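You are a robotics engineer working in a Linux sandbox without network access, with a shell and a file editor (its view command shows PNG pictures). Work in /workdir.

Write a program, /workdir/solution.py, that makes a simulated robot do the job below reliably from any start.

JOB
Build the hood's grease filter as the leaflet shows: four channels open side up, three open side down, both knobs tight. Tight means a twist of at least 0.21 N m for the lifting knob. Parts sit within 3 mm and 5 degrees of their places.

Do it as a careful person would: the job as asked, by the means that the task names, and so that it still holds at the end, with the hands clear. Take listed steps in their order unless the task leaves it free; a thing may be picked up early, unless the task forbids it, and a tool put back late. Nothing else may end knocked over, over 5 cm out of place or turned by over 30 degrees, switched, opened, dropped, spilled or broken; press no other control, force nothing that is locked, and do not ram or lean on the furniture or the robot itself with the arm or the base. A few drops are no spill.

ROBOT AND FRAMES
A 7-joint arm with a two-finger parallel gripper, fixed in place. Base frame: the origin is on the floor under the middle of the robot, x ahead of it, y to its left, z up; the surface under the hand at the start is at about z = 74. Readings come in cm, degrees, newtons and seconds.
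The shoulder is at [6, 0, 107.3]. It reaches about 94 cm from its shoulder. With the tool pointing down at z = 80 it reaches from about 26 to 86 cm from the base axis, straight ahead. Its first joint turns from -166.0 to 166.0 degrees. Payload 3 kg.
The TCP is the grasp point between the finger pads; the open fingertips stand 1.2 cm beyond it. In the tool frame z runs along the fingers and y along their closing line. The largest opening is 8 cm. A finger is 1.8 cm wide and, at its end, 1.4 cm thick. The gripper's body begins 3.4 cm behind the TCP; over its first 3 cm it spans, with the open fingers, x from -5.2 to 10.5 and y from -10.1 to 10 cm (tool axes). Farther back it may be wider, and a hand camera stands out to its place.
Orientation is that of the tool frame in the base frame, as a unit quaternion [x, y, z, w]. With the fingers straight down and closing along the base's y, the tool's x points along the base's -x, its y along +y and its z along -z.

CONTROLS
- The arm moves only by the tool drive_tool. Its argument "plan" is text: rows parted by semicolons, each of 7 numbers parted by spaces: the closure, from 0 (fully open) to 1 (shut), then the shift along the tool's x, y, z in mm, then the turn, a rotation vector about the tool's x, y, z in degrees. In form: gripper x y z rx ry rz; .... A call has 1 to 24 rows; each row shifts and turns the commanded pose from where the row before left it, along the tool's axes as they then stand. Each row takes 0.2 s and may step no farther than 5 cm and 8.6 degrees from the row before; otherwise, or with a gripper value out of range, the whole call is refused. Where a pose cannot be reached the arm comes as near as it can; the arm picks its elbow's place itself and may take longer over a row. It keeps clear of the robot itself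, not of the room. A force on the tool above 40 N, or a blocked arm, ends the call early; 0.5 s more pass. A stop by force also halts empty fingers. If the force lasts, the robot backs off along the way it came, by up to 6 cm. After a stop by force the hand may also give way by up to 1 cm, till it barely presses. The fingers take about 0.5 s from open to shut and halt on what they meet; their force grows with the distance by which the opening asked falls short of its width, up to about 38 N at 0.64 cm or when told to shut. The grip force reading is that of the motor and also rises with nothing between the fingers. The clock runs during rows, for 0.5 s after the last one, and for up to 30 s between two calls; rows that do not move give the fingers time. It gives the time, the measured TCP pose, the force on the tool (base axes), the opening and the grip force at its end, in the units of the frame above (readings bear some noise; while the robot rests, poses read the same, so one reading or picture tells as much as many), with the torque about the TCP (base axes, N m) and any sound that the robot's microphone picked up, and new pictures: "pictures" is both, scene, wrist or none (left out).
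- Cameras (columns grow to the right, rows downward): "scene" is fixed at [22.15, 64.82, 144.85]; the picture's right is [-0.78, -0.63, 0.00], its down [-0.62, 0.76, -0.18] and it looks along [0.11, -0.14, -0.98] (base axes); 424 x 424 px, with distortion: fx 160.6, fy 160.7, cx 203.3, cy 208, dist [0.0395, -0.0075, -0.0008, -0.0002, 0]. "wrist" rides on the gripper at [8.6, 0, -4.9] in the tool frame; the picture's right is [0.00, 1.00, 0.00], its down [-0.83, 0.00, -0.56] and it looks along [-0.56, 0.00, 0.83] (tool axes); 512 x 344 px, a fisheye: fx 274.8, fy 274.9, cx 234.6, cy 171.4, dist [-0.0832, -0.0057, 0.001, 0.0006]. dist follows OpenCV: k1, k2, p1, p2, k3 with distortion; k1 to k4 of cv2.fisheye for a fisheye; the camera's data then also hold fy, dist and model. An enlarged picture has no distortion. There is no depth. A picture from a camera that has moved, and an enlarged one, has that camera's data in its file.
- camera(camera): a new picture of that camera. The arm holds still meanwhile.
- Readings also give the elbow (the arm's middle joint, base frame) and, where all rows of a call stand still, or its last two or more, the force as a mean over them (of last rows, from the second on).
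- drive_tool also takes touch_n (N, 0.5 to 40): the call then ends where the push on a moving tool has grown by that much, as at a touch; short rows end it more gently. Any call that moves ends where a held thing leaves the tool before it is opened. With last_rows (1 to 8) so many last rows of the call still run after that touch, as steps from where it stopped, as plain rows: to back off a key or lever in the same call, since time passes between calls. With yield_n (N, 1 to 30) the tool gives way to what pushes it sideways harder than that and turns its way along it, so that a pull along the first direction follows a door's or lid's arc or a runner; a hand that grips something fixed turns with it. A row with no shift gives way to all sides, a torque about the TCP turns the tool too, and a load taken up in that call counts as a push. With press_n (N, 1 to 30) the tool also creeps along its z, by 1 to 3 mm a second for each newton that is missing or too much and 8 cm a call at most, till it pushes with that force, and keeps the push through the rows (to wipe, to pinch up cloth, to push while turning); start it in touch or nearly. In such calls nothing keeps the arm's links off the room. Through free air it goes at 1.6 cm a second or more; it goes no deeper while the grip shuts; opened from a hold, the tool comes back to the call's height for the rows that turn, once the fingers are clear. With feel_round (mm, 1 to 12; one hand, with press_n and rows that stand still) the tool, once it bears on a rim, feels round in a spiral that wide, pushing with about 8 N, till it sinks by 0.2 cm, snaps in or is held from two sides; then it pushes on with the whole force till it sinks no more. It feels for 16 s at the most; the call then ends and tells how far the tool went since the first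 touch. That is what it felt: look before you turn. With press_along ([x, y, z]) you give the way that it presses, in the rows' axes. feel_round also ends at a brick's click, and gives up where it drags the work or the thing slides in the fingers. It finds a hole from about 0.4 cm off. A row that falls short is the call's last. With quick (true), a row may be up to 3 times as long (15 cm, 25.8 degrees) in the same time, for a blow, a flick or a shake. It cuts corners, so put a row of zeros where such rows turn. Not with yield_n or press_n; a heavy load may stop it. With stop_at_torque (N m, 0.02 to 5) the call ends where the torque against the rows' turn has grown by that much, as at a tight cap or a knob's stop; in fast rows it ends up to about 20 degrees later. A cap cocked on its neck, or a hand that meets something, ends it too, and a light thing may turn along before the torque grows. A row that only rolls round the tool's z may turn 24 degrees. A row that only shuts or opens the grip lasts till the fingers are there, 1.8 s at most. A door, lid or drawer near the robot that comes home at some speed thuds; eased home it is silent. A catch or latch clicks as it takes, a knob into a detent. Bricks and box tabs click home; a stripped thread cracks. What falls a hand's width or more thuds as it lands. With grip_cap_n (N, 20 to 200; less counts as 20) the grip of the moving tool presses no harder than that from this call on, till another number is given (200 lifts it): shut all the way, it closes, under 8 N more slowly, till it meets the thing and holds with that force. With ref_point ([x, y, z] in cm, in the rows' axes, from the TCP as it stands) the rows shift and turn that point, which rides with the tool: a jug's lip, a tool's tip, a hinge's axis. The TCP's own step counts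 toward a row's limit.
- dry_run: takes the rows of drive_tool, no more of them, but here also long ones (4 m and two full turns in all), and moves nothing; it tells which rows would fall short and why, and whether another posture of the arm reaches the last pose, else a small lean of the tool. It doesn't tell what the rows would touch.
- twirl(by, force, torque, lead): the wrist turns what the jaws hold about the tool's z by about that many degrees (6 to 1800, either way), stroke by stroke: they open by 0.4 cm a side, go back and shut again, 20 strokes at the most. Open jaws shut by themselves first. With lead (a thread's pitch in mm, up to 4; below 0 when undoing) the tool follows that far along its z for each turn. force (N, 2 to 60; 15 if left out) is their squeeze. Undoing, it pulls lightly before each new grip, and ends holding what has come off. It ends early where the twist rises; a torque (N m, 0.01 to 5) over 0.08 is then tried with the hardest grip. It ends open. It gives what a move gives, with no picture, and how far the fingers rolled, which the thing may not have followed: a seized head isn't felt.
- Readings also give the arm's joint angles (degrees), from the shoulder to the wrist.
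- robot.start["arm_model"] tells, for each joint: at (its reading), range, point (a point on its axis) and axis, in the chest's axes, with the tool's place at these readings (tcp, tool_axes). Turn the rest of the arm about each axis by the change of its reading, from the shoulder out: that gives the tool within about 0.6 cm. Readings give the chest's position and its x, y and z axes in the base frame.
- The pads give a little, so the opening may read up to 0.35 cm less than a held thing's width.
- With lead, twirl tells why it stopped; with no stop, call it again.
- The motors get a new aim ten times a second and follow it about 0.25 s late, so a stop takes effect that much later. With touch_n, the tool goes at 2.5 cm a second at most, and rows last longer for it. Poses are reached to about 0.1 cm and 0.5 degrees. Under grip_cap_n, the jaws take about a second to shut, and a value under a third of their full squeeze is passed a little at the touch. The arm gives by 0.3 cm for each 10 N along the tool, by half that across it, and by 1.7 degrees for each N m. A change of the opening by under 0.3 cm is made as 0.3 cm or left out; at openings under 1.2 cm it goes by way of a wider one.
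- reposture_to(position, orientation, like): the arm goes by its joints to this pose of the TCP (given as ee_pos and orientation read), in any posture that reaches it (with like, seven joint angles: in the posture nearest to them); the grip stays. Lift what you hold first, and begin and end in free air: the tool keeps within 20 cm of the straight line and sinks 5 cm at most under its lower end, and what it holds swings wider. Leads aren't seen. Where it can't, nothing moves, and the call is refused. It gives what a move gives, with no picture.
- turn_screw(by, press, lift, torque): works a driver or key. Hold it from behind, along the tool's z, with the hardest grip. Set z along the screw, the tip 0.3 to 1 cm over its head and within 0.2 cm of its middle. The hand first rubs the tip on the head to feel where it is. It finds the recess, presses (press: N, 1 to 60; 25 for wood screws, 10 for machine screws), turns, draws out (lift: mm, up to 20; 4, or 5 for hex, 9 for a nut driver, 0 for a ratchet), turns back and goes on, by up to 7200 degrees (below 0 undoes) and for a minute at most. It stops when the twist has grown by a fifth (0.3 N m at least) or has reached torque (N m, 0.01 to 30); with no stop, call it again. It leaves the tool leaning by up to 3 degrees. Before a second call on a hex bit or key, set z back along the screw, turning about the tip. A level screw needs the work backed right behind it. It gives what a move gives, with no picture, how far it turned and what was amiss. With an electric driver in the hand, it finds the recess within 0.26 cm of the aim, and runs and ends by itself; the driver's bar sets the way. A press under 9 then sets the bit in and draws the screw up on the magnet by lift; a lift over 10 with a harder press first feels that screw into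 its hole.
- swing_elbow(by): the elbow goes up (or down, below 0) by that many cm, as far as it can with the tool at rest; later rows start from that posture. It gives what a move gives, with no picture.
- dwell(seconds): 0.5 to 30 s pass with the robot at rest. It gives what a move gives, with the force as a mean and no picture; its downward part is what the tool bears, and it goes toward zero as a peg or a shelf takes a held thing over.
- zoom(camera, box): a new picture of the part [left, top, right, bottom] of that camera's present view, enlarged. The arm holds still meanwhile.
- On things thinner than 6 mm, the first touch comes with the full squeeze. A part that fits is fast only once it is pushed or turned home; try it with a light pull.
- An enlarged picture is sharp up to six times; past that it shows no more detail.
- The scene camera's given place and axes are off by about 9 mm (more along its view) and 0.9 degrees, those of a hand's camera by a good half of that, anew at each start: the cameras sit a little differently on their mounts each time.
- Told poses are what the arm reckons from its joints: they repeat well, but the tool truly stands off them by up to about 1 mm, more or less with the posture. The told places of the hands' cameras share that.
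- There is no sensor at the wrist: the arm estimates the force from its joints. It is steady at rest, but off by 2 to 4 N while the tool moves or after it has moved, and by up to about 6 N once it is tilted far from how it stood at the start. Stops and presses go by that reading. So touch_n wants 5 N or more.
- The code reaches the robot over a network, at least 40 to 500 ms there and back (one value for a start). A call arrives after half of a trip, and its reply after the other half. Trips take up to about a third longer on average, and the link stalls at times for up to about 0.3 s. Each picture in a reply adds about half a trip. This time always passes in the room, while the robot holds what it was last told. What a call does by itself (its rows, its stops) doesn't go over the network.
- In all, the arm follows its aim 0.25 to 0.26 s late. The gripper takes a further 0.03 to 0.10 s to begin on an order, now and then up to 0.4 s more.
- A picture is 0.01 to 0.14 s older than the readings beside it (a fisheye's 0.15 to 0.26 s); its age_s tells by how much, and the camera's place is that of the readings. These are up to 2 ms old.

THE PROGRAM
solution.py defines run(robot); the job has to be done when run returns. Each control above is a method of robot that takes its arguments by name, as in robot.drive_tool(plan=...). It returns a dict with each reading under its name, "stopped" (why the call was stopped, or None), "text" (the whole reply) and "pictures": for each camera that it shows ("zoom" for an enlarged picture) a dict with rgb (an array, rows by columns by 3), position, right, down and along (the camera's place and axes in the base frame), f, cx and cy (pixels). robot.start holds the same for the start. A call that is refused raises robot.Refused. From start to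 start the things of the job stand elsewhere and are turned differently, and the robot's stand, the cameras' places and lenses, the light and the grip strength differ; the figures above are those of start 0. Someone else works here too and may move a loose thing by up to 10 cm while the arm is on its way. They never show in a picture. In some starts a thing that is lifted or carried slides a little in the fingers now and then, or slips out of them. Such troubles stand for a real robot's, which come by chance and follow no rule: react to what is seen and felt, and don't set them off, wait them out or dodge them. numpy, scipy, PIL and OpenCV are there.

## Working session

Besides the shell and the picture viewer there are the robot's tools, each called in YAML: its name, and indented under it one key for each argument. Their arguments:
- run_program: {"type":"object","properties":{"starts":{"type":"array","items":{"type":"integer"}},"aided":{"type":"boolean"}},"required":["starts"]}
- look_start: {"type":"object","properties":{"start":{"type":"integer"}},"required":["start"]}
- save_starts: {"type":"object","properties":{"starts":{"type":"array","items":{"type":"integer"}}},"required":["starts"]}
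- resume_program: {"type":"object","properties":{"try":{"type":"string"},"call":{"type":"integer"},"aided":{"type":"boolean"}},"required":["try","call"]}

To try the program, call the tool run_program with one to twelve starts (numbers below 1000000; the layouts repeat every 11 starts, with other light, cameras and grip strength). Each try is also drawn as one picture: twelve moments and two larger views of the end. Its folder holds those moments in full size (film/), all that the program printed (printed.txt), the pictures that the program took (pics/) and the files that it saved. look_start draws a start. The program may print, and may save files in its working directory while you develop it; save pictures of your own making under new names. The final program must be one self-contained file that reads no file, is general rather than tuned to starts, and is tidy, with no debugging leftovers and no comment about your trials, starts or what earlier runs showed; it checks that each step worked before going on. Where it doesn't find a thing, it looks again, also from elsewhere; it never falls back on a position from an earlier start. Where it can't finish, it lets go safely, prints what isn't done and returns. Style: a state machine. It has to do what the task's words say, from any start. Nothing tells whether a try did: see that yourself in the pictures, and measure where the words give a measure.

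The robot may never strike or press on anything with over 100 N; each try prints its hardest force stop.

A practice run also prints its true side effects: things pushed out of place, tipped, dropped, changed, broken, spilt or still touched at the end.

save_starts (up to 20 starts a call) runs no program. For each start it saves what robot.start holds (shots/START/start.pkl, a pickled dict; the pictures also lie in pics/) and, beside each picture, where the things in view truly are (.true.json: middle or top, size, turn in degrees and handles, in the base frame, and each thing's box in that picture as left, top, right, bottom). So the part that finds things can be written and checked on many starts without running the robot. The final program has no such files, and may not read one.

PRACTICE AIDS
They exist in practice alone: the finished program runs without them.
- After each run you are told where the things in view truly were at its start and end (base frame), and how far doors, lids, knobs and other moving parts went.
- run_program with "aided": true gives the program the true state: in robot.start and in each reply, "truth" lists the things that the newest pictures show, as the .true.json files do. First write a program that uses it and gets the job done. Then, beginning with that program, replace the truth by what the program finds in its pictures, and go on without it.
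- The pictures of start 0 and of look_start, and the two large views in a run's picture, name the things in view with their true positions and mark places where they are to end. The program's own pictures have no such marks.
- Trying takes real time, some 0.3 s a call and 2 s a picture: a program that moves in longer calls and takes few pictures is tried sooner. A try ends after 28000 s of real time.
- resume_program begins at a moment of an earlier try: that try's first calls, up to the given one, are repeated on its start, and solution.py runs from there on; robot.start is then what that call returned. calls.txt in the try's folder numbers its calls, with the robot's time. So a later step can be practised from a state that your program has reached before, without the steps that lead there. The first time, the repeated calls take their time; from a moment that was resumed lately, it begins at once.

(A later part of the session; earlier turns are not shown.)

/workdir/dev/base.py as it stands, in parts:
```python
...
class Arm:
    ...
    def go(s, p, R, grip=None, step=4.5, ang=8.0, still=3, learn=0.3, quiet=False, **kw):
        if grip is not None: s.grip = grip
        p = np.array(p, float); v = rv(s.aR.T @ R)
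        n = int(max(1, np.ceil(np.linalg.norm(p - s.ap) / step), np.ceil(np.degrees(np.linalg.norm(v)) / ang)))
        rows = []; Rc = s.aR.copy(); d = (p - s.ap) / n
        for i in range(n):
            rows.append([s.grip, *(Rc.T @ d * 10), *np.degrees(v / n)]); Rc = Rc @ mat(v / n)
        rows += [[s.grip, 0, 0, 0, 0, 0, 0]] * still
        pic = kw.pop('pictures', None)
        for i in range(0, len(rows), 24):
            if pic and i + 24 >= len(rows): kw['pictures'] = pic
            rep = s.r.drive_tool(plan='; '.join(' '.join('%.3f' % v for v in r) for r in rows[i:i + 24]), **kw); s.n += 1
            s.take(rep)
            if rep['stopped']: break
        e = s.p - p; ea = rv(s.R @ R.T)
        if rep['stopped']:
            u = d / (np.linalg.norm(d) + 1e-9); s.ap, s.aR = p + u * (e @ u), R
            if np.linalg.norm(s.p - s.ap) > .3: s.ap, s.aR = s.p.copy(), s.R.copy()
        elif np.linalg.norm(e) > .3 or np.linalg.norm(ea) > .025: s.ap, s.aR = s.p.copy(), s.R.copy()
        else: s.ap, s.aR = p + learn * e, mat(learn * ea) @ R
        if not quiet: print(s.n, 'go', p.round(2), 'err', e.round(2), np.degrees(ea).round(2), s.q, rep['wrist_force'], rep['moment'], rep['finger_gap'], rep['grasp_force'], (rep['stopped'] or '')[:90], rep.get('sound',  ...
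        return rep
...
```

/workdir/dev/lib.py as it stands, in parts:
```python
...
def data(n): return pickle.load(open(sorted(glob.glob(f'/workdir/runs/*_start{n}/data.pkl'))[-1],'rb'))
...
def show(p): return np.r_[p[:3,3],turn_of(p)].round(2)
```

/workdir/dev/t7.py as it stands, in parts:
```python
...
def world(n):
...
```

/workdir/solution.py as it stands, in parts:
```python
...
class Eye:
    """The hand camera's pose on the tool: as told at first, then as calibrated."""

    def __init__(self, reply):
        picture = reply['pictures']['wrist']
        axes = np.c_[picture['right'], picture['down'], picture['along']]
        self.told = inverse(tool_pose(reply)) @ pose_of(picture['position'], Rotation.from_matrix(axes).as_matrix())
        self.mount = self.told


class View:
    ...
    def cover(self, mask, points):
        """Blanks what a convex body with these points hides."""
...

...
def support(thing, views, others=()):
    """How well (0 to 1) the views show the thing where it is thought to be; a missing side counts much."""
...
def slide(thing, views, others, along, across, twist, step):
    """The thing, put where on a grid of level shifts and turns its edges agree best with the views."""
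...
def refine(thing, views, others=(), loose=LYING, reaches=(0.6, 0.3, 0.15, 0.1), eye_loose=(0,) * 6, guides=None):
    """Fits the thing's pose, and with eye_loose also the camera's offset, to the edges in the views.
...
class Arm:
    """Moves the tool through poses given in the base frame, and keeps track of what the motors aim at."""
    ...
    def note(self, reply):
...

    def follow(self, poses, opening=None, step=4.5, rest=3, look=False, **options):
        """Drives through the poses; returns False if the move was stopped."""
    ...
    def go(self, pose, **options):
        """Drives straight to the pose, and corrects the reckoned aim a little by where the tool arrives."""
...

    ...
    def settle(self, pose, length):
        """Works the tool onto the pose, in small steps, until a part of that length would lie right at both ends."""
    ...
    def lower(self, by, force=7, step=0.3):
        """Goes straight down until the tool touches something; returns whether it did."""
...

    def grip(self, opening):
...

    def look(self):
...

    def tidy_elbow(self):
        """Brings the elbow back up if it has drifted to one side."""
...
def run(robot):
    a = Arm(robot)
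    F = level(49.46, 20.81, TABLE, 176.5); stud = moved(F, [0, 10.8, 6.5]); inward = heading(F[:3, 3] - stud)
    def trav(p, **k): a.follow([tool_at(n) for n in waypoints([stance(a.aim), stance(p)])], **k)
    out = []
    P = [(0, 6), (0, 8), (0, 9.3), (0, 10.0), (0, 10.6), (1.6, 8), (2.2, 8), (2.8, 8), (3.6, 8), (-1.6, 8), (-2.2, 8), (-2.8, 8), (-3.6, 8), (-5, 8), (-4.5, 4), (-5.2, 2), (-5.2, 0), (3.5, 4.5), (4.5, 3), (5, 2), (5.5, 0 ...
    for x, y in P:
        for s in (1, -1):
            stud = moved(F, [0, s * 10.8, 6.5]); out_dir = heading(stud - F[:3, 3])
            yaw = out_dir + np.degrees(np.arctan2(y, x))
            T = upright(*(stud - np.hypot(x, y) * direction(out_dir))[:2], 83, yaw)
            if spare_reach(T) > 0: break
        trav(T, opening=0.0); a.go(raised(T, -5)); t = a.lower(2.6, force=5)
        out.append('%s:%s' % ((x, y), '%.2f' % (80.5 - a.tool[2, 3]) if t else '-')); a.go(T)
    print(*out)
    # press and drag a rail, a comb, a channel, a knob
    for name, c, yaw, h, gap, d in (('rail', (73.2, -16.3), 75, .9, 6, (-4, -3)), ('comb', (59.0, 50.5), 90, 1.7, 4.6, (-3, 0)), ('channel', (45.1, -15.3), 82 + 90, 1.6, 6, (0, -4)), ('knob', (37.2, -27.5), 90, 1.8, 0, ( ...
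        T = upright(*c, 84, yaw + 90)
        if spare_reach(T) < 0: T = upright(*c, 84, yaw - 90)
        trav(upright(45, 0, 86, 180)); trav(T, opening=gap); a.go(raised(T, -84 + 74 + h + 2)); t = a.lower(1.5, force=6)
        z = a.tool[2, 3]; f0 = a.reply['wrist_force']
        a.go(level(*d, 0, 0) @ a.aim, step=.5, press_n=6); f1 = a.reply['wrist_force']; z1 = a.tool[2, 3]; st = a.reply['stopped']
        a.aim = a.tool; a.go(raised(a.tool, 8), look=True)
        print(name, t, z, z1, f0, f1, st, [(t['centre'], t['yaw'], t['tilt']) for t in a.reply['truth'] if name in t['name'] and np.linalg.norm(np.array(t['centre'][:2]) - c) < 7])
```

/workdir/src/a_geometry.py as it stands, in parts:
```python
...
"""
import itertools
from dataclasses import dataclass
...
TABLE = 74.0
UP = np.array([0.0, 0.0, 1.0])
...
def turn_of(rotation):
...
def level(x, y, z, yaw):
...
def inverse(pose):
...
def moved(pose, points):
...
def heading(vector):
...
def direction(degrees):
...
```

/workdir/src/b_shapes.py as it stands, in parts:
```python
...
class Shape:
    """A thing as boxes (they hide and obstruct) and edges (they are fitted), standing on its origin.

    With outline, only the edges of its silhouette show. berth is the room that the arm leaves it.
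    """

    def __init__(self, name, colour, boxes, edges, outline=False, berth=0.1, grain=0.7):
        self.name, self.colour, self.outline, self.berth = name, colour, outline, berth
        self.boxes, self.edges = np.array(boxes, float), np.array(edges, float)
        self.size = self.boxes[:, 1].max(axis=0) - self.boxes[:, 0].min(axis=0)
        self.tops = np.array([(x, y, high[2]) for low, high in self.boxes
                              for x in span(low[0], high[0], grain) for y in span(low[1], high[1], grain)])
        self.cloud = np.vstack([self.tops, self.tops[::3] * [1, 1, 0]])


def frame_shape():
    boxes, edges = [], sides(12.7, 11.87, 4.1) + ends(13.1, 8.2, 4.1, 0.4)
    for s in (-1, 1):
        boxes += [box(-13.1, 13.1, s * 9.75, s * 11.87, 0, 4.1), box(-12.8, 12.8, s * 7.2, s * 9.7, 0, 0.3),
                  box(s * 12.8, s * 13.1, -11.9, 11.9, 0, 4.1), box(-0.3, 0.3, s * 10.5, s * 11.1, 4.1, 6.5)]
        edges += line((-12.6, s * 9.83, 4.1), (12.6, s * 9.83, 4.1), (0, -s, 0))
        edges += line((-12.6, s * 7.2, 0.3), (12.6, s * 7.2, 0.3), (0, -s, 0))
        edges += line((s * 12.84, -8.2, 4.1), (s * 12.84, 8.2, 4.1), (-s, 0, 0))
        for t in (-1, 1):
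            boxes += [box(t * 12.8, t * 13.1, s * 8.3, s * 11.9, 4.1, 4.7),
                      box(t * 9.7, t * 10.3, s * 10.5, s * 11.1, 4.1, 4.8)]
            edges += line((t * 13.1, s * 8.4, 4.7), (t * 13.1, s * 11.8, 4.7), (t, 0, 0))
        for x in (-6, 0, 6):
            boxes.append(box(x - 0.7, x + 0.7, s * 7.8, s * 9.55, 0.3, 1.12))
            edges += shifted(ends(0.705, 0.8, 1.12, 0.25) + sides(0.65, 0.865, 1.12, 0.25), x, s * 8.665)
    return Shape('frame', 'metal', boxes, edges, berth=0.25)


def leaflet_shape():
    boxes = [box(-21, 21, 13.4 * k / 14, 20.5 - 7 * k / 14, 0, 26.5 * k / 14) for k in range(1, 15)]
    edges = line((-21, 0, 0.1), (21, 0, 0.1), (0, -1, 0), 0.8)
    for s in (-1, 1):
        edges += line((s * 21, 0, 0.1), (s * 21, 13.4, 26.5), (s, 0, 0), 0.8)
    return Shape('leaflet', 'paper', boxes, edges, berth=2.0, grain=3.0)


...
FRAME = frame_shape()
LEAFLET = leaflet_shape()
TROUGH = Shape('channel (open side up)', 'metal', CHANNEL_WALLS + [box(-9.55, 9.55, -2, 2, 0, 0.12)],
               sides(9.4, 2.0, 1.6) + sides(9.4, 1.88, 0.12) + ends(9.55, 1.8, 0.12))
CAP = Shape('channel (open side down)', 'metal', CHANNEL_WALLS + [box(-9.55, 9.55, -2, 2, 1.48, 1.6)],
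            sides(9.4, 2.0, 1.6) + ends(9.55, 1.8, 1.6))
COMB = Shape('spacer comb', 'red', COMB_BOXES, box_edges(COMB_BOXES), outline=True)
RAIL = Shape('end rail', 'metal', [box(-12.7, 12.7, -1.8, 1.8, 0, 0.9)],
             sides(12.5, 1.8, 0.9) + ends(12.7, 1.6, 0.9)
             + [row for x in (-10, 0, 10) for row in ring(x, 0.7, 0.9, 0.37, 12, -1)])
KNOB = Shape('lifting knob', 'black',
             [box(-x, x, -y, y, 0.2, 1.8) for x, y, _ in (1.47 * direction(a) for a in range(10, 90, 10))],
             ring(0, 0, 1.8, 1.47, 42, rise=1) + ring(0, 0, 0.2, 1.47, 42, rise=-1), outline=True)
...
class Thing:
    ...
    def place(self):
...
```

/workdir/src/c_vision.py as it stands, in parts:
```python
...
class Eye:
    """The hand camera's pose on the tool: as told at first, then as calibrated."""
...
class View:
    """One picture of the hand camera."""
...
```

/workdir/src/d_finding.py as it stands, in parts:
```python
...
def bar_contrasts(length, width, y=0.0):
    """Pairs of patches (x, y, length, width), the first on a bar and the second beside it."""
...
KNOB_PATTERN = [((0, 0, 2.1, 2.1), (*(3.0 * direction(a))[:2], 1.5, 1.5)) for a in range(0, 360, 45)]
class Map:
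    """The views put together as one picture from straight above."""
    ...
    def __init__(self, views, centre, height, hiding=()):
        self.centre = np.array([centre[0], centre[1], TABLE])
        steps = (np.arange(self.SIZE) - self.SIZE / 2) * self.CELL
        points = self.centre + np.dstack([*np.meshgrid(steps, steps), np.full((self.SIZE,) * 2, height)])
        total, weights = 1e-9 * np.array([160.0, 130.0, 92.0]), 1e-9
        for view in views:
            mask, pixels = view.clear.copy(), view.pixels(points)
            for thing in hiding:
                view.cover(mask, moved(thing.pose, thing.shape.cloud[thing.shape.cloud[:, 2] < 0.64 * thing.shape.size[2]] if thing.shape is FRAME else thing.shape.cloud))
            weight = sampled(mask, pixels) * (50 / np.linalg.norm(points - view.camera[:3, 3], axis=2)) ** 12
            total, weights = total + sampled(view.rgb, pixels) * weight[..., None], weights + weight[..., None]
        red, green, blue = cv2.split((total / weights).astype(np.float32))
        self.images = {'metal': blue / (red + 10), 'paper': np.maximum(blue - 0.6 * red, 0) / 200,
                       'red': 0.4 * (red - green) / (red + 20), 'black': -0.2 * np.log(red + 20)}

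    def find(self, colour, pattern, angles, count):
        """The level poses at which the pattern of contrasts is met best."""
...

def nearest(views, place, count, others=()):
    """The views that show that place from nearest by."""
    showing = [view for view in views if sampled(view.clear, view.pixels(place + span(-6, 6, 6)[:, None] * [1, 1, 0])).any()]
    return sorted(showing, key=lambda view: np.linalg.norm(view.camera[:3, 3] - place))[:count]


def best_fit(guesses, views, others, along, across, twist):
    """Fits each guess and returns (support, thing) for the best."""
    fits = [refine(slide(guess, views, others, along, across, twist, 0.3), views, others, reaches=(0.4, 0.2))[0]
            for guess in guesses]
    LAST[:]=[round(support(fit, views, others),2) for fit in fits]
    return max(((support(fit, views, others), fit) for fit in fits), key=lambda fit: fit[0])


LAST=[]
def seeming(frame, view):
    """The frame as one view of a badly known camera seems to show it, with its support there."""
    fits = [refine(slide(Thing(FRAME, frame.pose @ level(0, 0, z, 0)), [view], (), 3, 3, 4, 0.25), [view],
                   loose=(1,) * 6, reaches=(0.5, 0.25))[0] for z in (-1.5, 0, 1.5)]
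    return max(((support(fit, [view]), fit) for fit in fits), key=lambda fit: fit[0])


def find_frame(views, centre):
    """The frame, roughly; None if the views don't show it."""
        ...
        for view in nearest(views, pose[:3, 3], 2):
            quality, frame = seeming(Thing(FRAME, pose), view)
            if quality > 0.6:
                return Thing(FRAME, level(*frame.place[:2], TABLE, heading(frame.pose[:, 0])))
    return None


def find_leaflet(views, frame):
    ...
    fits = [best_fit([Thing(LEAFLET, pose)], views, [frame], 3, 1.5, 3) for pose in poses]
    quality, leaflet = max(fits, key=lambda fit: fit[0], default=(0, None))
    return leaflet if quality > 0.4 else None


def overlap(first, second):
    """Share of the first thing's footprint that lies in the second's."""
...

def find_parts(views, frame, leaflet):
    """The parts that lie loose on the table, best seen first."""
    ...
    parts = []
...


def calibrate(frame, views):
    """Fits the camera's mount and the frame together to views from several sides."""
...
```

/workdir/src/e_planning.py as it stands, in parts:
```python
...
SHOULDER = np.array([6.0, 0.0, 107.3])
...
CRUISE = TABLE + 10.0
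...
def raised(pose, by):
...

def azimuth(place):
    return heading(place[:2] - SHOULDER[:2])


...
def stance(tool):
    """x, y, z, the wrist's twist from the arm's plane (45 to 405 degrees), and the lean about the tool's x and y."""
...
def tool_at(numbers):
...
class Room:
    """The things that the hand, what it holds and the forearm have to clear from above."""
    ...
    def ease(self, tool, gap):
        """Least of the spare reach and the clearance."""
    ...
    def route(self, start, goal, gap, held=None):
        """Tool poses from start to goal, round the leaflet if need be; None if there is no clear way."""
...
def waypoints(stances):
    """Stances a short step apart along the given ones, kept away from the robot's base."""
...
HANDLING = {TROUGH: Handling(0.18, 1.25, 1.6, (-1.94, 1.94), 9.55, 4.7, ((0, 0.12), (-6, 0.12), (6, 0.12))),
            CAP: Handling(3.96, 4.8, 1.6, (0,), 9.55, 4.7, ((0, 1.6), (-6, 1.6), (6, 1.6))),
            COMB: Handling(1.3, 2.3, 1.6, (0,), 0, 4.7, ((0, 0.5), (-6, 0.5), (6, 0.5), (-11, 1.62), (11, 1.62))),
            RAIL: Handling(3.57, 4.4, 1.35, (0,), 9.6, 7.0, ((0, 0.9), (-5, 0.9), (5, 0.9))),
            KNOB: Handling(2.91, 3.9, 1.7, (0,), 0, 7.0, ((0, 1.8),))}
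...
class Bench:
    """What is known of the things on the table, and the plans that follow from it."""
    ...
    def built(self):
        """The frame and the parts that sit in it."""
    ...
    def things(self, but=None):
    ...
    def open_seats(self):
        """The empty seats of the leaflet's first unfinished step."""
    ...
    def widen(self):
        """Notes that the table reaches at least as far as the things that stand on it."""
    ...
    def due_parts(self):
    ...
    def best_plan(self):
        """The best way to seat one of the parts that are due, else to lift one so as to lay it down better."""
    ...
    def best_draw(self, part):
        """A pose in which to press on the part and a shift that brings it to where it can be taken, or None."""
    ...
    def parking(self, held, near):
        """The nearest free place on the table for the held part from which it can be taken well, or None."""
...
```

View /workdir/tmp/a.png

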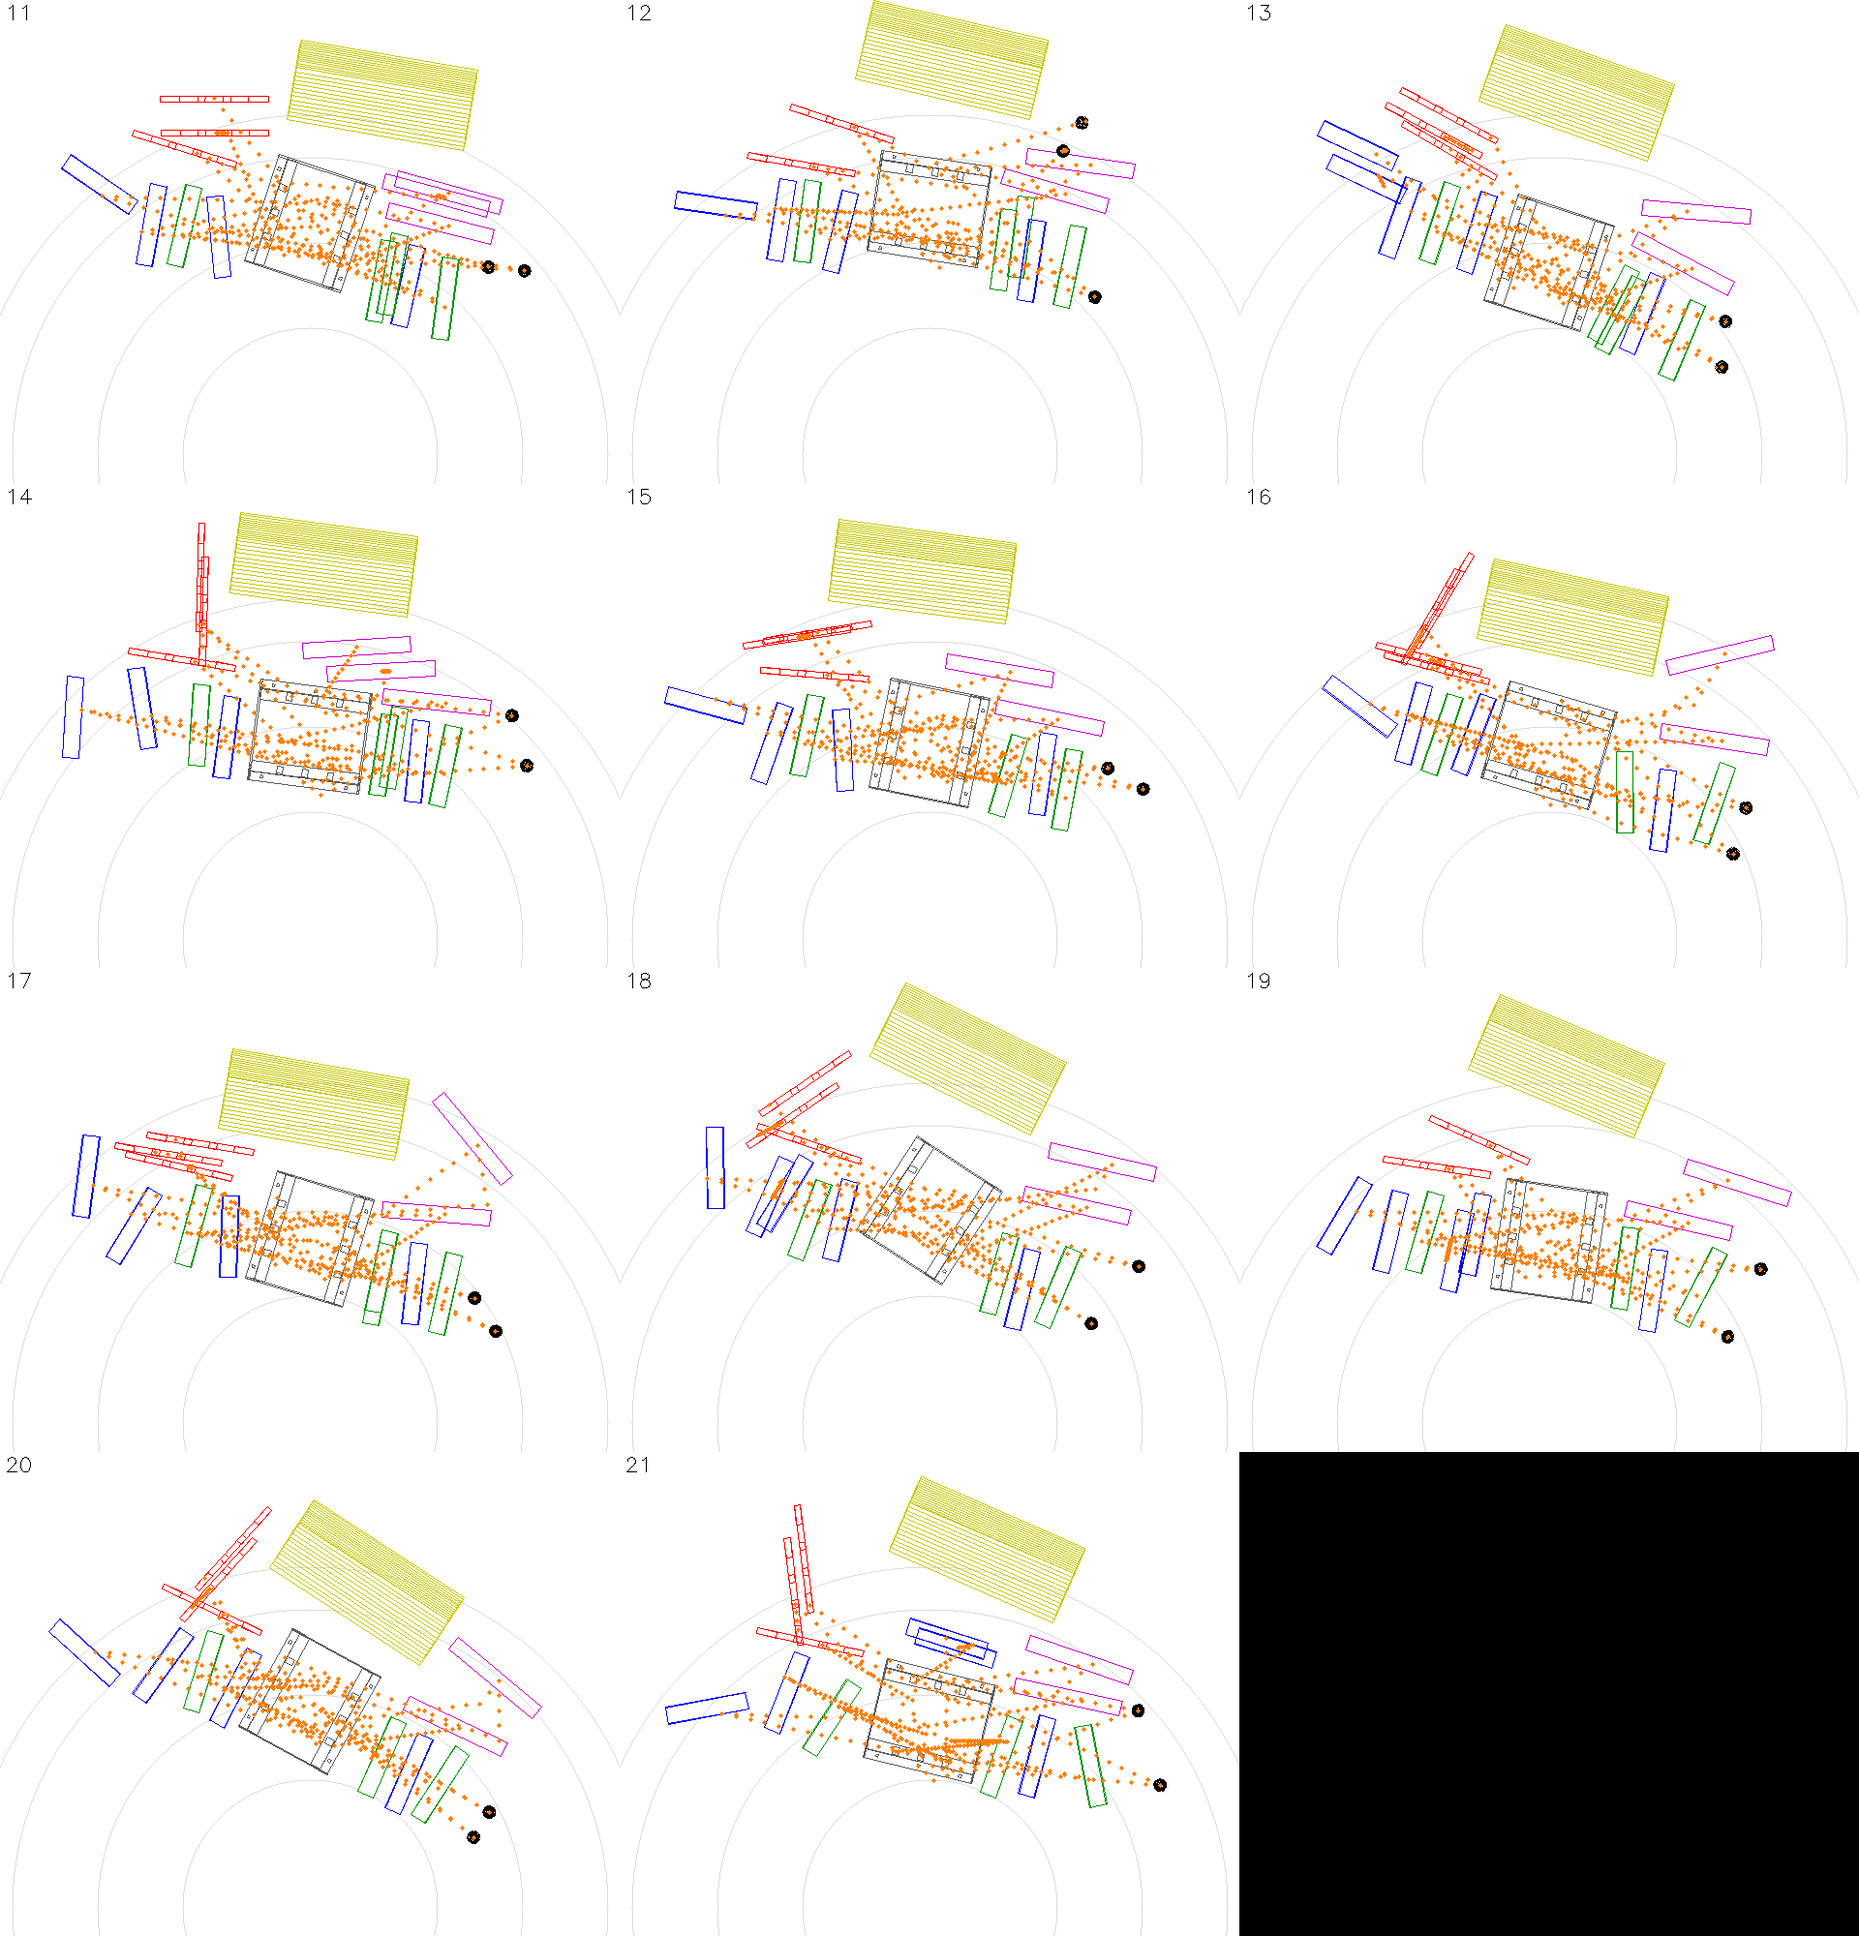

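```bash
cd /workdir && cat > dev/t8.py <<'E'
exec(open('/workdir/dev/t7.py').read())
for n in W:
    m,F,Lf,P=world(n); D=data(n); eye=Eye(D['start']); eye.mount=m; V=[View(eye,r) for r in D['survey']]; o=[]
    for p in P:
        if p.shape in (TROUGH,CAP,RAIL):
            near=nearest(V,p.place,3); best_fit([Thing(s,p.pose@level(0,0,0,y)) for s,y in ([(TROUGH,0),(CAP,0)] if p.shape is not RAIL else [(RAIL,0),(RAIL,180)])],near,[F,Lf],1.2,.9,3)
            o.append('%s%s'%({TROUGH:'T',CAP:'C',RAIL:'R'}[p.shape],[float(x) for x in LAST]))
    print(n,*o, (inverse(eye.told)@m)[:3,3].round(2), D['start']['ee_pos'][2])
E
python3 dev/t8.py
```

```text
11 T[0.9, 0.65] T[0.87, 0.83] T[0.79, 0.74] T[0.62, 0.52] C[0.63, 0.93] C[0.68, 0.92] C[0.59, 0.88] R[0.89, 0.7] R[0.83, 0.69] [-0.33  0.61 -0.99] 102.57
12 T[0.87, 0.82] T[0.86, 0.7] T[0.8, 0.77] T[0.55, 0.31] C[0.59, 0.92] C[0.67, 0.92] C[0.73, 0.91] R[0.84, 0.72] R[0.76, 0.68] [-0.27 -0.38  1.49] 102.38
13 T[0.91, 0.57] T[0.87, 0.71] T[0.75, 0.65] T[0.56, 0.34] C[0.6, 0.93] C[0.59, 0.93] C[0.6, 0.88] R[0.92, 0.73] R[0.71, 0.55] [ 0.5  -0.04  0.56] 105.96
14 T[0.9, 0.75] T[0.9, 0.82] T[0.71, 0.68] T[0.68, 0.54] C[0.57, 0.94] C[0.62, 0.93] C[0.64, 0.91] R[0.91, 0.71] R[0.84, 0.7] [ 0.44  0.31 -0.56] 108.69
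15 T[0.89, 0.74] T[0.88, 0.77] T[0.78, 0.71] T[0.57, 0.33] C[0.61, 0.93] C[0.7, 0.91] C[0.57, 0.88] R[0.89, 0.72] R[0.81, 0.66] [-0.22  0.24 -0.32] 109.27
16 T[0.9, 0.71] T[0.87, 0.74] T[0.81, 0.75] T[0.69, 0.64] C[0.63, 0.93] C[0.62, 0.93] C[0.54, 0.9] R[0.91, 0.74] R[0.79, 0.66] [ 0.1  -0.64  0.19] 98.99
17 T[0.91, 0.7] T[0.91, 0.67] T[0.81, 0.71] T[0.74, 0.71] C[0.58, 0.94] C[0.63, 0.92] C[0.73, 0.92] R[0.9, 0.74] R[0.75, 0.64] [ 0.4   0.47 -0.87] 99.33
18 T[0.91, 0.79] T[0.86, 0.82] T[0.78, 0.73] T[0.7, 0.68] C[0.52, 0.93] C[0.56, 0.92] C[0.53, 0.88] R[0.88, 0.72] R[0.72, 0.62] [-0.01  0.48 -0.01] 103.78
19 T[0.93, 0.76] T[0.89, 0.8] T[0.81, 0.72] T[0.7, 0.58] C[0.56, 0.94] C[0.59, 0.93] C[0.57, 0.91] R[0.92, 0.75] R[0.76, 0.64] [0.04 0.14 0.51] 102.74
20 T[0.89, 0.73] T[0.85, 0.62] T[0.73, 0.6] T[0.63, 0.37] C[0.6, 0.93] C[0.6, 0.92] C[0.59, 0.87] R[0.9, 0.73] R[0.79, 0.66] [-0.2  -0.66 -0.52] 106.21
21 T[0.91, 0.68] T[0.81, 0.75] T[0.66, 0.35] T[0.58, 0.36] C[0.55, 0.94] C[0.66, 0.93] C[0.6, 0.92] R[0.92, 0.75] R[0.87, 0.72] [0.39 0.44 1.44] 107.65
```

```bash
cd /workdir && python3 - <<'E'
p='src/d_finding.py'; s=open(p).read()
s=s.replace('''                view.cover(mask, moved(thing.pose, thing.shape.cloud[thing.shape.cloud[:, 2] < 0.64 * thing.shape.size[2]] if thing.shape is FRAME else thing.shape.cloud))''','''                view.cover(mask, moved(thing.pose, thing.shape.bulk))''')
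a=s.index('def best_fit'); b=s.index('def seeming')
s=s[:a]+'''def best_fit(guesses, views, others, along, across, twist):
    """Fits each guess; returns the best and by how much its support exceeds what its shape needs."""
    fits = [refine(slide(guess, views, others, along, across, twist, 0.3), views, others, reaches=(0.4, 0.2, 0.1))[0]
            for guess in guesses]
    return max(((support(fit, views, others) - fit.shape.least, fit) for fit in fits), key=lambda fit: fit[0])


def identify(part, views, others, along, across):
    """best_fit for the part and for what it is easily mistaken for."""
    guesses = {TROUGH: [Thing(CAP, part.pose)], CAP: [Thing(TROUGH, part.pose)],
               RAIL: [Thing(RAIL, part.pose @ level(0, 0, 0, 180))]}.get(part.shape, [])
    return best_fit([part] + guesses, views, others, along, across, 3 * (part.shape is not KNOB))


'''+s[b:]
s=s.replace('''    quality, leaflet = max(fits, key=lambda fit: fit[0], default=(0, None))
    return leaflet if quality > 0.4 else None''','''    margin, leaflet = max(fits, key=lambda fit: fit[0], default=(0, None))
    return leaflet if margin > 0 else None''')
a=s.index('def find_parts'); b=s.index('def calibrate')
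s=s[:a]+'''def find_parts(views, fixed):
    """The parts that lie loose on the table beside the fixed things, best seen first."""
    plan, fits, parts = Map(views, fixed[0].place, 1.3, fixed), [], []
    for shape, pattern, count, along in ((CAP, bar_contrasts(19.1, 4.0), 16, 2.4), (RAIL, bar_contrasts(25.4, 3.6), 14, 1.2),
                                         (COMB, bar_contrasts(25.4, 1.8), 4, 6.0), (KNOB, KNOB_PATTERN, 6, 1.2)):
        for pose in plan.find(shape.colour, pattern, [0] if shape is KNOB else range(0, 180, 3), count):
            near = nearest(views, pose[:3, 3], 3)
            if near and all(overlap(Thing(shape, pose), other) < 0.5 for other in fixed):
                fits.append(identify(Thing(shape, pose), near, fixed, along, 0.9))
    for margin, part in sorted(fits, key=lambda fit: -fit[0]):
        if margin > 0 and all(overlap(part, other) < 0.3 for other in parts):
            parts.append(part)
    return parts


'''+s[b:]
s=s.replace("def nearest(views, place, count, others=()):","def nearest(views, place, count):")
s=s.replace("            if quality > 0.6:\n","            if quality > FRAME.least:\n")
open(p,'w').write(s)

p='src/b_shapes.py'; s=open(p).read()
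s=s.replace('''    With outline, only the edges of its silhouette show. berth is the room that the arm leaves it.
    """

    def __init__(self, name, colour, boxes, edges, outline=False, berth=0.1, grain=0.7):
        self.name, self.colour, self.outline, self.berth = name, colour, outline, berth
''','''    least is the support in the pictures from which it counts as seen. With outline, only the edges of its
    silhouette show. berth is the room that the arm leaves it.
    """

    def __init__(self, name, colour, least, boxes, edges, outline=False, berth=0.1, grain=0.7):
        self.name, self.colour, self.least, self.outline, self.berth = name, colour, least, outline, berth
''')
s=s.replace('''        self.cloud = np.vstack([self.tops, self.tops[::3] * [1, 1, 0]])
''','''        self.cloud = np.vstack([self.tops, self.tops[::3] * [1, 1, 0]])
        self.bulk = np.array([corner for low, high in self.boxes if (high - low).max() > 2.5
                              for corner in itertools.product(*zip(low, high))])
''')
s=s.replace("Shape('frame', 'metal', ","Shape('frame', 'metal', 0.6, ").replace("Shape('leaflet', 'paper', ","Shape('leaflet', 'paper', 0.4, ")
s=s.replace("up)', 'metal', ","up)', 'metal', 0.48, ").replace("down)', 'metal', ","down)', 'metal', 0.58, ").replace("'red', ","'red', 0.5, ").replace("'end rail', 'metal', ","'end rail', 'metal', 0.55, ").replace("'black',\n","'black', 0.72,\n")
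open(p,'w').write(s)
E
cat > src/g_job.py <<'E'

# ---------------------------------------------------------------- the job

class State(enum.Enum):
    FIND_FRAME, SURVEY, CHOOSE, DRAW_OUT, PICK, CARRY, INSERT, PUT_DOWN, TIGHTEN, VERIFY, FINISH, END = range(12)


IN_HAND = (0.5, 0.06, 0.3, 1.0, 4.0, 0.6)
TORQUE = 0.28


class Job:
    """The state machine. Each state is the method of that name, and returns the state that comes next."""

    def __init__(self, robot):
        self.arm = Arm(robot)
        self.bench = Bench(self.arm.eye)
        self.plan = self.held = None
        self.setbacks = 0

    def run(self):
        state = State.FIND_FRAME
        while state is not State.END:
            log('==', state.name, len(self.bench.filled)) #D
            state = getattr(self, state.name.lower())()
            if self.setbacks > 12 and state is not State.END:
                state = State.FINISH

    def setback(self, what, state):
        print(f'{what}; trying again')
        log('SETBACK', what) #D
        self.setbacks += 1
        return state

    # ------------------------------------------------------------ moves shared by the states

    def travel(self, goal, opening=None, look=True):
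        """Goes over the things to the pose; returns whether it got there."""
        arm = self.arm
        poses = Room(self.bench.things()).route(arm.aim, goal, max(arm.gap, opening or 0), self.held)
        if poses is None: log('NO ROUTE') #D
        return poses is not None and arm.follow(poses, opening, look=look)

    def rise(self, look=True):
        return self.arm.go(cruising(self.arm.aim), look=look)

    def sweep(self, azimuths, distance=36):
        """Views from high up, along an arc round the robot."""
        views = []
        for degrees in azimuths:
            pose = tool_at(np.r_[SHOULDER[:2] + distance * direction(degrees)[:2], TABLE + 29, 180, 0, 0])
            self.arm.follow(map(tool_at, waypoints([stance(self.arm.aim), stance(pose)])), 8.0, look=True)
            views.append(self.arm.look())
        return views

    def holding(self):
        return abs(self.arm.gap - HANDLING[self.held.shape].width) < 0.12

    def in_hand(self):
        return Thing(self.held.shape, self.arm.tool @ self.held.pose)

    def measure_held(self, view):
        """Fits how the part sits in the fingers; returns its support."""
        part = slide(self.in_hand(), [view], (), 1.2, 0, 0, 0.1)
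        part, doubt = refine(part, [view], loose=IN_HAND, reaches=(0.4, 0.2, 0.1))
        log('held', (inverse(self.plan.grip), inverse(view.tool) @ part.pose), support(part, [view]), doubt) #D
        self.held = Thing(part.shape, inverse(view.tool) @ part.pose)
        return support(part, [view])

    def track_frame(self, view):
        """Follows small shifts of the frame; returns whether it is still there."""
        frame, *seated = self.bench.built()
        others = seated + ([self.in_hand()] if self.held else [])
        frame, doubt = refine(frame, [view], others, loose=(0.15, 0.15, 0, 0, 0, 0.4), reaches=(0.3, 0.15, 0.1))
        log('frame', (self.bench.frame.pose, frame.pose), support(frame, [view], others), doubt) #D
        if support(frame, [view], others) < 0.35:
            return False
        self.bench.frame = frame
        return True

    def look_again(self, part):
        """Updates a loose part from the present view; returns it, or None if it isn't there."""
        loose = self.bench.loose
        margin, seen = identify(part, [self.arm.look()], self.bench.things(part), 1.5, 0.9)
        log('again', seen.shape.name, (part.pose, seen.pose), margin) #D
        loose.remove(part)
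        loose += [seen] * int(margin > 0)
        return seen if margin > 0 else None

    # ------------------------------------------------------------ states

    def find_frame(self):
        """Finds the frame and the leaflet, and calibrates the camera on the frame."""
        arm, bench, views = self.arm, self.bench, []
        start, ahead = arm.tool[:3, 3], azimuth(arm.tool[:3, 3])
        for offsets in ((-25, 0, 25), (50, 75, -50, -75)):
            views += self.sweep(np.clip(ahead + np.array(offsets), -150, 150))
            if frame := find_frame(views, start):
                break
        else:
            return self.setback('The frame is not in sight', State.FIND_FRAME)
        bench.frame, bench.leaflet = frame, find_leaflet(views, frame)
        if not bench.leaflet:
            return self.setback('The leaflet is not in sight', State.FIND_FRAME)
        views = []
        for twist, height, back in ((180, 19, 4.5), (90, 19, 4.5), (135, 11, 1), (225, 11, 1), (270, 19, 4.5),
                                    (360, 19, 4.5), (315, 11, 1)):
            if self.travel(tool_at(np.r_[frame.place + height * UP, twist, 0, 0]) @ level(back, 0, 0, 0)):
                views.append(arm.look())
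        bench.frame, quality = calibrate(frame, views)
        log('calibrated', bench.frame.pose, quality, len(views), (arm.eye.told, arm.eye.mount)) #D
        if quality < 0.55:
            arm.eye.mount = arm.eye.told
            return self.setback('The views of the frame disagree', State.FIND_FRAME)
        return State.SURVEY

    def survey(self):
        """Finds the loose parts."""
        bench = self.bench
        self.arm.go(raised(self.arm.aim, 0))
        middle = azimuth(bench.frame.place)
        self.travel(tool_at(np.r_[SHOULDER[:2] + 36 * direction(middle)[:2], TABLE + 20, 180, 0, 0]), 8.0, False)
        views = self.sweep(middle + np.arange(-50, 51, 25))
        bench.leaflet = find_leaflet(views, bench.frame) or bench.leaflet
        bench.loose = find_parts(views, [bench.frame, bench.leaflet])
        log('parts', *[f'{p.shape.name[-5:]}{p.place[:2].round(1)}' for p in bench.loose]) #D
        bench.widen()
        return State.CHOOSE

    def choose(self):
        bench = self.bench
        if not bench.open_seats():
            return State.FINISH
        if not bench.due_parts():
            return self.setback(f'No {bench.open_seats()[0].shape.name} is in sight', State.SURVEY)
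        self.arm.tidy_elbow()
        self.plan = bench.best_plan()
        return State.PICK if self.plan else State.DRAW_OUT

    def draw_out(self):
        """Presses a fingertip on a part that can't be taken where it lies, and draws it to where it can."""
        arm, bench = self.arm, self.bench
        for part in bench.due_parts():
            if draw := bench.best_draw(part):
                break
        else:
            return self.setback('No part that is due can be reached', State.SURVEY)
        tool, shift = draw
        log('draw', stance(tool), shift[:3, 3]) #D
        if not self.travel(cruising(tool), 0.0):
            return self.setback('The way to a part is blocked', State.SURVEY)
        seen = self.look_again(part)
        if not seen:
            return self.setback(f'The {part.shape.name} is not where it was', State.SURVEY)
        tool = level(*(seen.place - part.place), 0) @ tool
        arm.lower(arm.aim[2, 3] - tool[2, 3] - 2, step=0.5)
        arm.settle(raised(tool, 2), 0)
        if arm.lower(2.6):
            log('pressed', arm.tool[2, 3] - tool[2, 3], arm.reply['wrist_force']) #D
            arm.go(shift @ arm.aim, step=0.5, press_n=7, press_along=list(-UP @ arm.tool[:3, :3]))
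            log('drawn', arm.tool[2, 3] - tool[2, 3], arm.reply['wrist_force'], arm.reply['stopped']) #D
            seen.pose = shift @ seen.pose
            arm.aim = arm.tool
        self.rise()
        if not self.look_again(seen):
            return self.setback(f'The {part.shape.name} did not follow', State.SURVEY)
        return State.CHOOSE

    def pick(self):
        arm, bench, plan = self.arm, self.bench, self.plan
        shape, how = plan.part.shape, HANDLING[plan.part.shape]
        if not self.travel(cruising(plan.part.pose @ plan.grip), how.gap):
            return self.setback('The way to a part is blocked', State.SURVEY)
        part = self.look_again(plan.part)
        if not part:
            return self.setback(f'The {shape.name} is not where it was', State.SURVEY)
        if shape is KNOB:
            part.pose = level(*part.place, heading(plan.part.pose[:, 0]))
        tool = part.pose @ plan.grip
        if (part.shape is not shape or abs(turn_of(inverse(plan.part.pose) @ part.pose)[2]) > 20
                or Room(bench.things(part)).ease(tool, how.gap) < -0.1):
            return State.CHOOSE
        arm.go(cruising(tool), rest=0)
        touched = arm.lower(CRUISE - tool[2, 3] - 2.2, step=0.5)
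        if not touched:
            arm.settle(raised(tool, 2.2), shape.size[0] / 2)
            touched = arm.lower(2.2)
        if touched and arm.tool[2, 3] > tool[2, 3] + 0.25:
            self.rise(look=False)
            return self.setback(f'The fingers met something over the {shape.name}', State.SURVEY)
        bench.loose.remove(part)
        self.held = Thing(shape, inverse(arm.tool) @ part.pose)
        if shape is KNOB:
            self.held.pose = self.held.pose @ level(0, 0, 0, -turn_of(plan.grip @ self.held.pose)[2])
        arm.grip(0.0)
        log('gripped', arm.gap, arm.reply['grasp_force'], (inverse(plan.grip), self.held.pose)) #D
        if not self.holding():
            self.held = None
            arm.grip(how.gap)
            self.rise(look=False)
            return self.setback(f'The fingers missed the {shape.name}', State.SURVEY)
        arm.go(raised(arm.aim, 2), step=0.7, rest=0)
        self.rise()
        if not self.holding():
            return self.lost()
        self.measure_held(arm.look())
        return State.CARRY if plan.seat else State.PUT_DOWN

    def lost(self):
        name, self.held = self.held.shape.name, None
        log('LOST', self.arm.tool, self.arm.reply['stopped']) #D
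        self.arm.look() #D
        self.rise() #D
        return self.setback(f'The {name} slipped out of the fingers', State.SURVEY)

    def seating_pose(self):
        return self.bench.frame.pose @ self.plan.seat.pose @ level(0, 0, 0, self.plan.turn) @ inverse(self.held.pose)

    def carry(self):
        """Brings the part over its seat, and there looks at it and at the frame together."""
        ahead = 5.0 * (self.held.shape is not KNOB)
        tool = self.bench.frame.pose @ self.plan.seat.pose @ level(0, 0, 0, self.plan.turn) @ self.plan.grip
        arrived = self.travel(cruising(tool @ level(ahead, 0, 0, 0)))
        if not self.holding():
            return self.lost()
        if not arrived:
            return self.setback('The way to the frame is blocked', State.PUT_DOWN)
        view = self.arm.look()
        self.measure_held(view)
        if not self.track_frame(view):
            return self.setback('The frame is not where it was', State.PUT_DOWN)
        return State.INSERT

    def insert(self):
        arm, seat = self.arm, self.plan.seat
        how, tool = HANDLING[seat.shape], self.seating_pose()
        depth = how.entry - seat.place[2]
        arm.go(cruising(tool), rest=0)
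        touched = arm.lower(CRUISE - tool[2, 3] - depth, step=0.5)
        if not touched:
            arm.settle(raised(tool, depth), seat.shape.size[0])
            self.arm.look() #D
            touched = arm.lower(depth + 0.5)
        if not self.holding():
            return self.lost()
        short = arm.tool[2, 3] - tool[2, 3]
        log('inserted', seat.shape.name, seat.place, touched, short, (tool, arm.tool), arm.reply['wrist_force']) #D
        self.arm.look() #D
        if short > (0.9 if seat.shape is KNOB else 0.3):
            self.rise(look=False)
            return self.setback(f'The {seat.shape.name} did not go in', State.CARRY)
        self.held = None
        if seat.shape is KNOB:
            return State.TIGHTEN
        arm.grip(how.gap)
        return State.VERIFY

    def tighten(self):
        arm = self.arm
        for _ in range(12):
            reply = arm.note(arm.robot.twirl(by=720, lead=1.0, force=15, torque=TORQUE))
            log('twirl', arm.tool, reply['text'].split('fingers rolled')[-1].replace('\n', ' ')) #D
            arm.aim = arm.tool
            if reply['stopped']:
                break
        return State.VERIFY

    def verify(self):
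        self.rise()
        self.bench.filled.append(self.plan.seat)
        self.track_frame(self.arm.look()) #D
        return State.CHOOSE

    def put_down(self):
        arm, bench = self.arm, self.bench
        part = bench.parking(self.held, arm.tool[:3, 3])
        tool = part.pose @ inverse(self.held.pose)
        self.travel(cruising(tool), look=False)
        arm.lower(CRUISE - tool[2, 3] + 0.5)
        arm.grip(HANDLING[part.shape].gap)
        self.held = None
        bench.loose.append(part)
        self.rise(look=False)
        return State.CHOOSE

    def finish(self):
        arm = self.arm
        self.rise(look=False)
        if self.bench.frame:
            self.travel(tool_at(np.r_[self.bench.frame.place + 19 * UP, 180, 0, 0]) @ level(6, 0, 0, 0), 8.0)
        print('filled', len(self.bench.filled))
        return State.END


def run(robot):
    robot = Recorder(robot) #D
    try: #D
        Job(robot).run() #D
    finally: #D
        robot.save() #D
    return #D
    Job(robot).run()
E
cat > dev/rec.py <<'E'

import pickle, time, traceback
LOG = []; CALLS = []
def fmt(v):
    if isinstance(v, tuple) and len(v) == 2 and all(getattr(a, 'shape', None) == (4, 4) for a in v): return 'd' + fmt(inverse(v[0]) @ v[1])
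    if getattr(v, 'shape', None) == (4, 4): return fmt(np.r_[v[:3, 3], turn_of(v)])
    if isinstance(v, (np.ndarray, list)): return '[' + ' '.join('%.2f' % a for a in np.ravel(v)) + ']'
    if isinstance(v, (float, np.floating)): return '%.2f' % v
    return str(v)
def log(*a): LOG.append('%d ' % len(CALLS) + ' '.join(map(fmt, a)))
class Recorder:
    def __init__(s, robot): s.r = robot; s.start = robot.start; s.Refused = robot.Refused; s.t0 = time.time()
    def __getattr__(s, name):
        def call(**k):
            import sys
            f = sys._getframe(1); job = None; names = []
            while f:
                if type(f.f_locals.get('self')).__name__ == 'Job': job = f.f_locals['self']; names.append(f.f_code.co_name)
                f = f.f_back
            r = getattr(s.r, name)(**k); b = job.bench if job else None
            T = lambda t: t and (t.shape.name, t.pose.copy())
            st = job and dict(state=names[::-1], mount=job.arm.eye.mount, frame=T(b.frame), leaflet=T(b.leaflet), loose=[T(t) for t in b.loose], filled=[T(t) for t in b.filled], held=T(job.held),
                              plan=job.plan and (T(job.plan.part), job.plan.grip, T(job.plan.seat), job.plan.turn))
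            CALLS.append((name, k, r, st))
            if r['stopped'] and 'as much as was asked' not in r['stopped']: log('STOP', name, r['stopped'][:150])
            if 'sound' in r['text'] or 'heard' in r['text']: log('SOUND', [l for l in r['text'].split('\n') if 'sound' in l or 'heard' in l][0])
            if 'out of reach' in r['text']: log('REACH', [l for l in r['text'].split('\n') if 'out of reach' in l][0])
            return r
        return call
    def save(s):
        log('real time', time.time() - s.t0, 'robot time', CALLS[-1][2]['time_s'] if CALLS else 0, traceback.format_exc())
        open('log.txt', 'w').write('\n'.join(LOG) + '\n'); pickle.dump((s.start, CALLS), open('data.pkl', 'wb'))
E
cat > build.sh <<'E'
#!/bin/bash
# ./build.sh dev|final
cd /workdir
if [ "$1" = final ]; then cat src/[a-x]_*.py | grep -v '#D$' > solution.py; else cat src/[a-x]_*.py dev/rec.py > solution.py; fi
python3 -m pyflakes solution.py 2>/dev/null; python3 -c "import solution" && wc -l solution.py
E
chmod +x build.sh
sed -i 's/^import itertools/import enum\nimport itertools/' src/a_geometry.py
python3 - <<'E'
p='/workdir/src/e_planning.py'; s=open(p).read()
s=s.replace('''def azimuth(place):''','''def cruising(tool):
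    """The pose, brought up to the height at which the hand travels."""
    return raised(tool, max(0, CRUISE - tool[2, 3]))


def azimuth(place):''')
open(p,'w').write(s)
E
./build.sh dev
```

```text
1223 solution.py
```

run_program:
  starts: [20]
  aided: true

```text
start 20: the program crashed; ended at 108 s after 38 calls; force stops 0; side effects: gf baffle3 is still touched; picture: runs/011_start20/film.png
truly, at the start (base frame, cm): filter frame middle [49.5, 20.8, 77.2], turned 176.0 degrees; baffle channel middle [45.0, 37.7, 74.8], turned -92.0 degrees; baffle channel middle [44.2, -7.5, 74.8], turned -88.0 degrees; baffle channel middle [42.4, 55.2, 74.8], turned -100.0 degrees; baffle channel middle [37.4, 73.1, 74.8], turned 166.0 degrees; baffle channel middle [45.0, -0.2, 74.8], turned 91.0 degrees; baffle channel middle [45.2, 46.3, 74.8], turned 98.0 degrees; baffle channel middle [45.1, -15.3, 74.8], turned 82.0 degrees; spacer comb middle [59.0, 50.5, 74.8], turned -90.0 degrees; end rail middle [58.9, -12.7, 74.4], turned -90.0 degrees; spacer comb middle [73.9, 52.0, 74.8], turned 163.0 degrees; end rail middle [73.2, -16.3, 74.4], turned -105.0 degrees; lifting knob middle [44.1, -28.4, 74.9], turned 179.0 degrees; lifting knob middle [37.2, -27.5, 74.9], turned 101.0 degrees
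truly, at the end (base frame, cm): filter frame middle [49.5, 20.8, 77.2], turned 176.0 degrees; baffle channel middle [45.0, 37.7, 74.8], turned -92.0 degrees; baffle channel middle [44.2, -7.5, 74.8], turned -88.0 degrees; baffle channel middle [42.4, 55.2, 74.8], turned -100.0 degrees; baffle channel middle [40.5, 21.5, 79.4], turned 176.0 degrees; baffle channel middle [45.0, -0.2, 74.8], turned 91.0 degrees; baffle channel middle [45.2, 46.3, 74.8], turned 98.0 degrees; baffle channel middle [45.1, -15.3, 74.8], turned 82.0 degrees; spacer comb middle [59.0, 50.5, 74.8], turned -90.0 degrees; spacer comb middle [73.9, 52.0, 74.8], turned 163.0 degrees; end rail middle [73.2, -16.3, 74.4], turned -105.0 degrees; lifting knob middle [37.2, -27.5, 74.9], turned 101.0 degrees; leaflet middle [79.3, 20.6, 87.3], turned -98.0 degrees
Traceback (most recent call last):
  File "solution.py", line 1187, in run
    Job(robot).run() #D
    ~~~~~~~~~~~~~~^^
  File "solution.py", line 914, in run
    state = getattr(self, state.name.lower())()
  File "solution.py", line 1131, in insert
    self.arm.look() #D
    ~~~~~~~~~~~~~^^
  File "solution.py", line 880, in look
    self.note(self.robot.camera(camera='wrist'))
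    ~~~~~~~~~^^^^^^^^^^^^^^^^^^^^^^^^^^^^^^^^^^^
  File "solution.py", line 817, in note
    self.reply, self.tool, self.gap = reply, tool_pose(reply), reply['finger_gap']
                                             ~~~~~~~~~^^^^^^^
  File "solution.py", line 217, in tool_pose
    return pose_of(reply['ee_pos'], Rotation.from_quat(reply['orientation']).as_matrix())
                   ~~~~~^^^^^^^^^^
KeyError: 'ee_pos'

During handling of the above exception, another exception occurred:

Traceback (most recent call last):
  File "solution.py", line 1189, in run
    robot.save() #D
    ~~~~~~~~~~^^
  File "solution.py", line 1222, in save
    log('real time', time.time() - s.t0, 'robot time', CALLS[-1][2]['time_s'] if CALLS else 0, traceback.format_exc())
                                                       ~~~~~~~~~~~~^^^^^^^^^^
KeyError: 'time_s'
```

```bash
cd /workdir && sed -i "s/            self.note(self.robot.camera(camera='wrist'))/            self.follow([], rest=1, look=True)/" src/f_arm.py && sed -i "s/CALLS\[-1\]\[2\]\['time_s'\]/CALLS[-1][2].get('time_s')/" dev/rec.py && ./build.sh dev
```

```text
1223 solution.py
```

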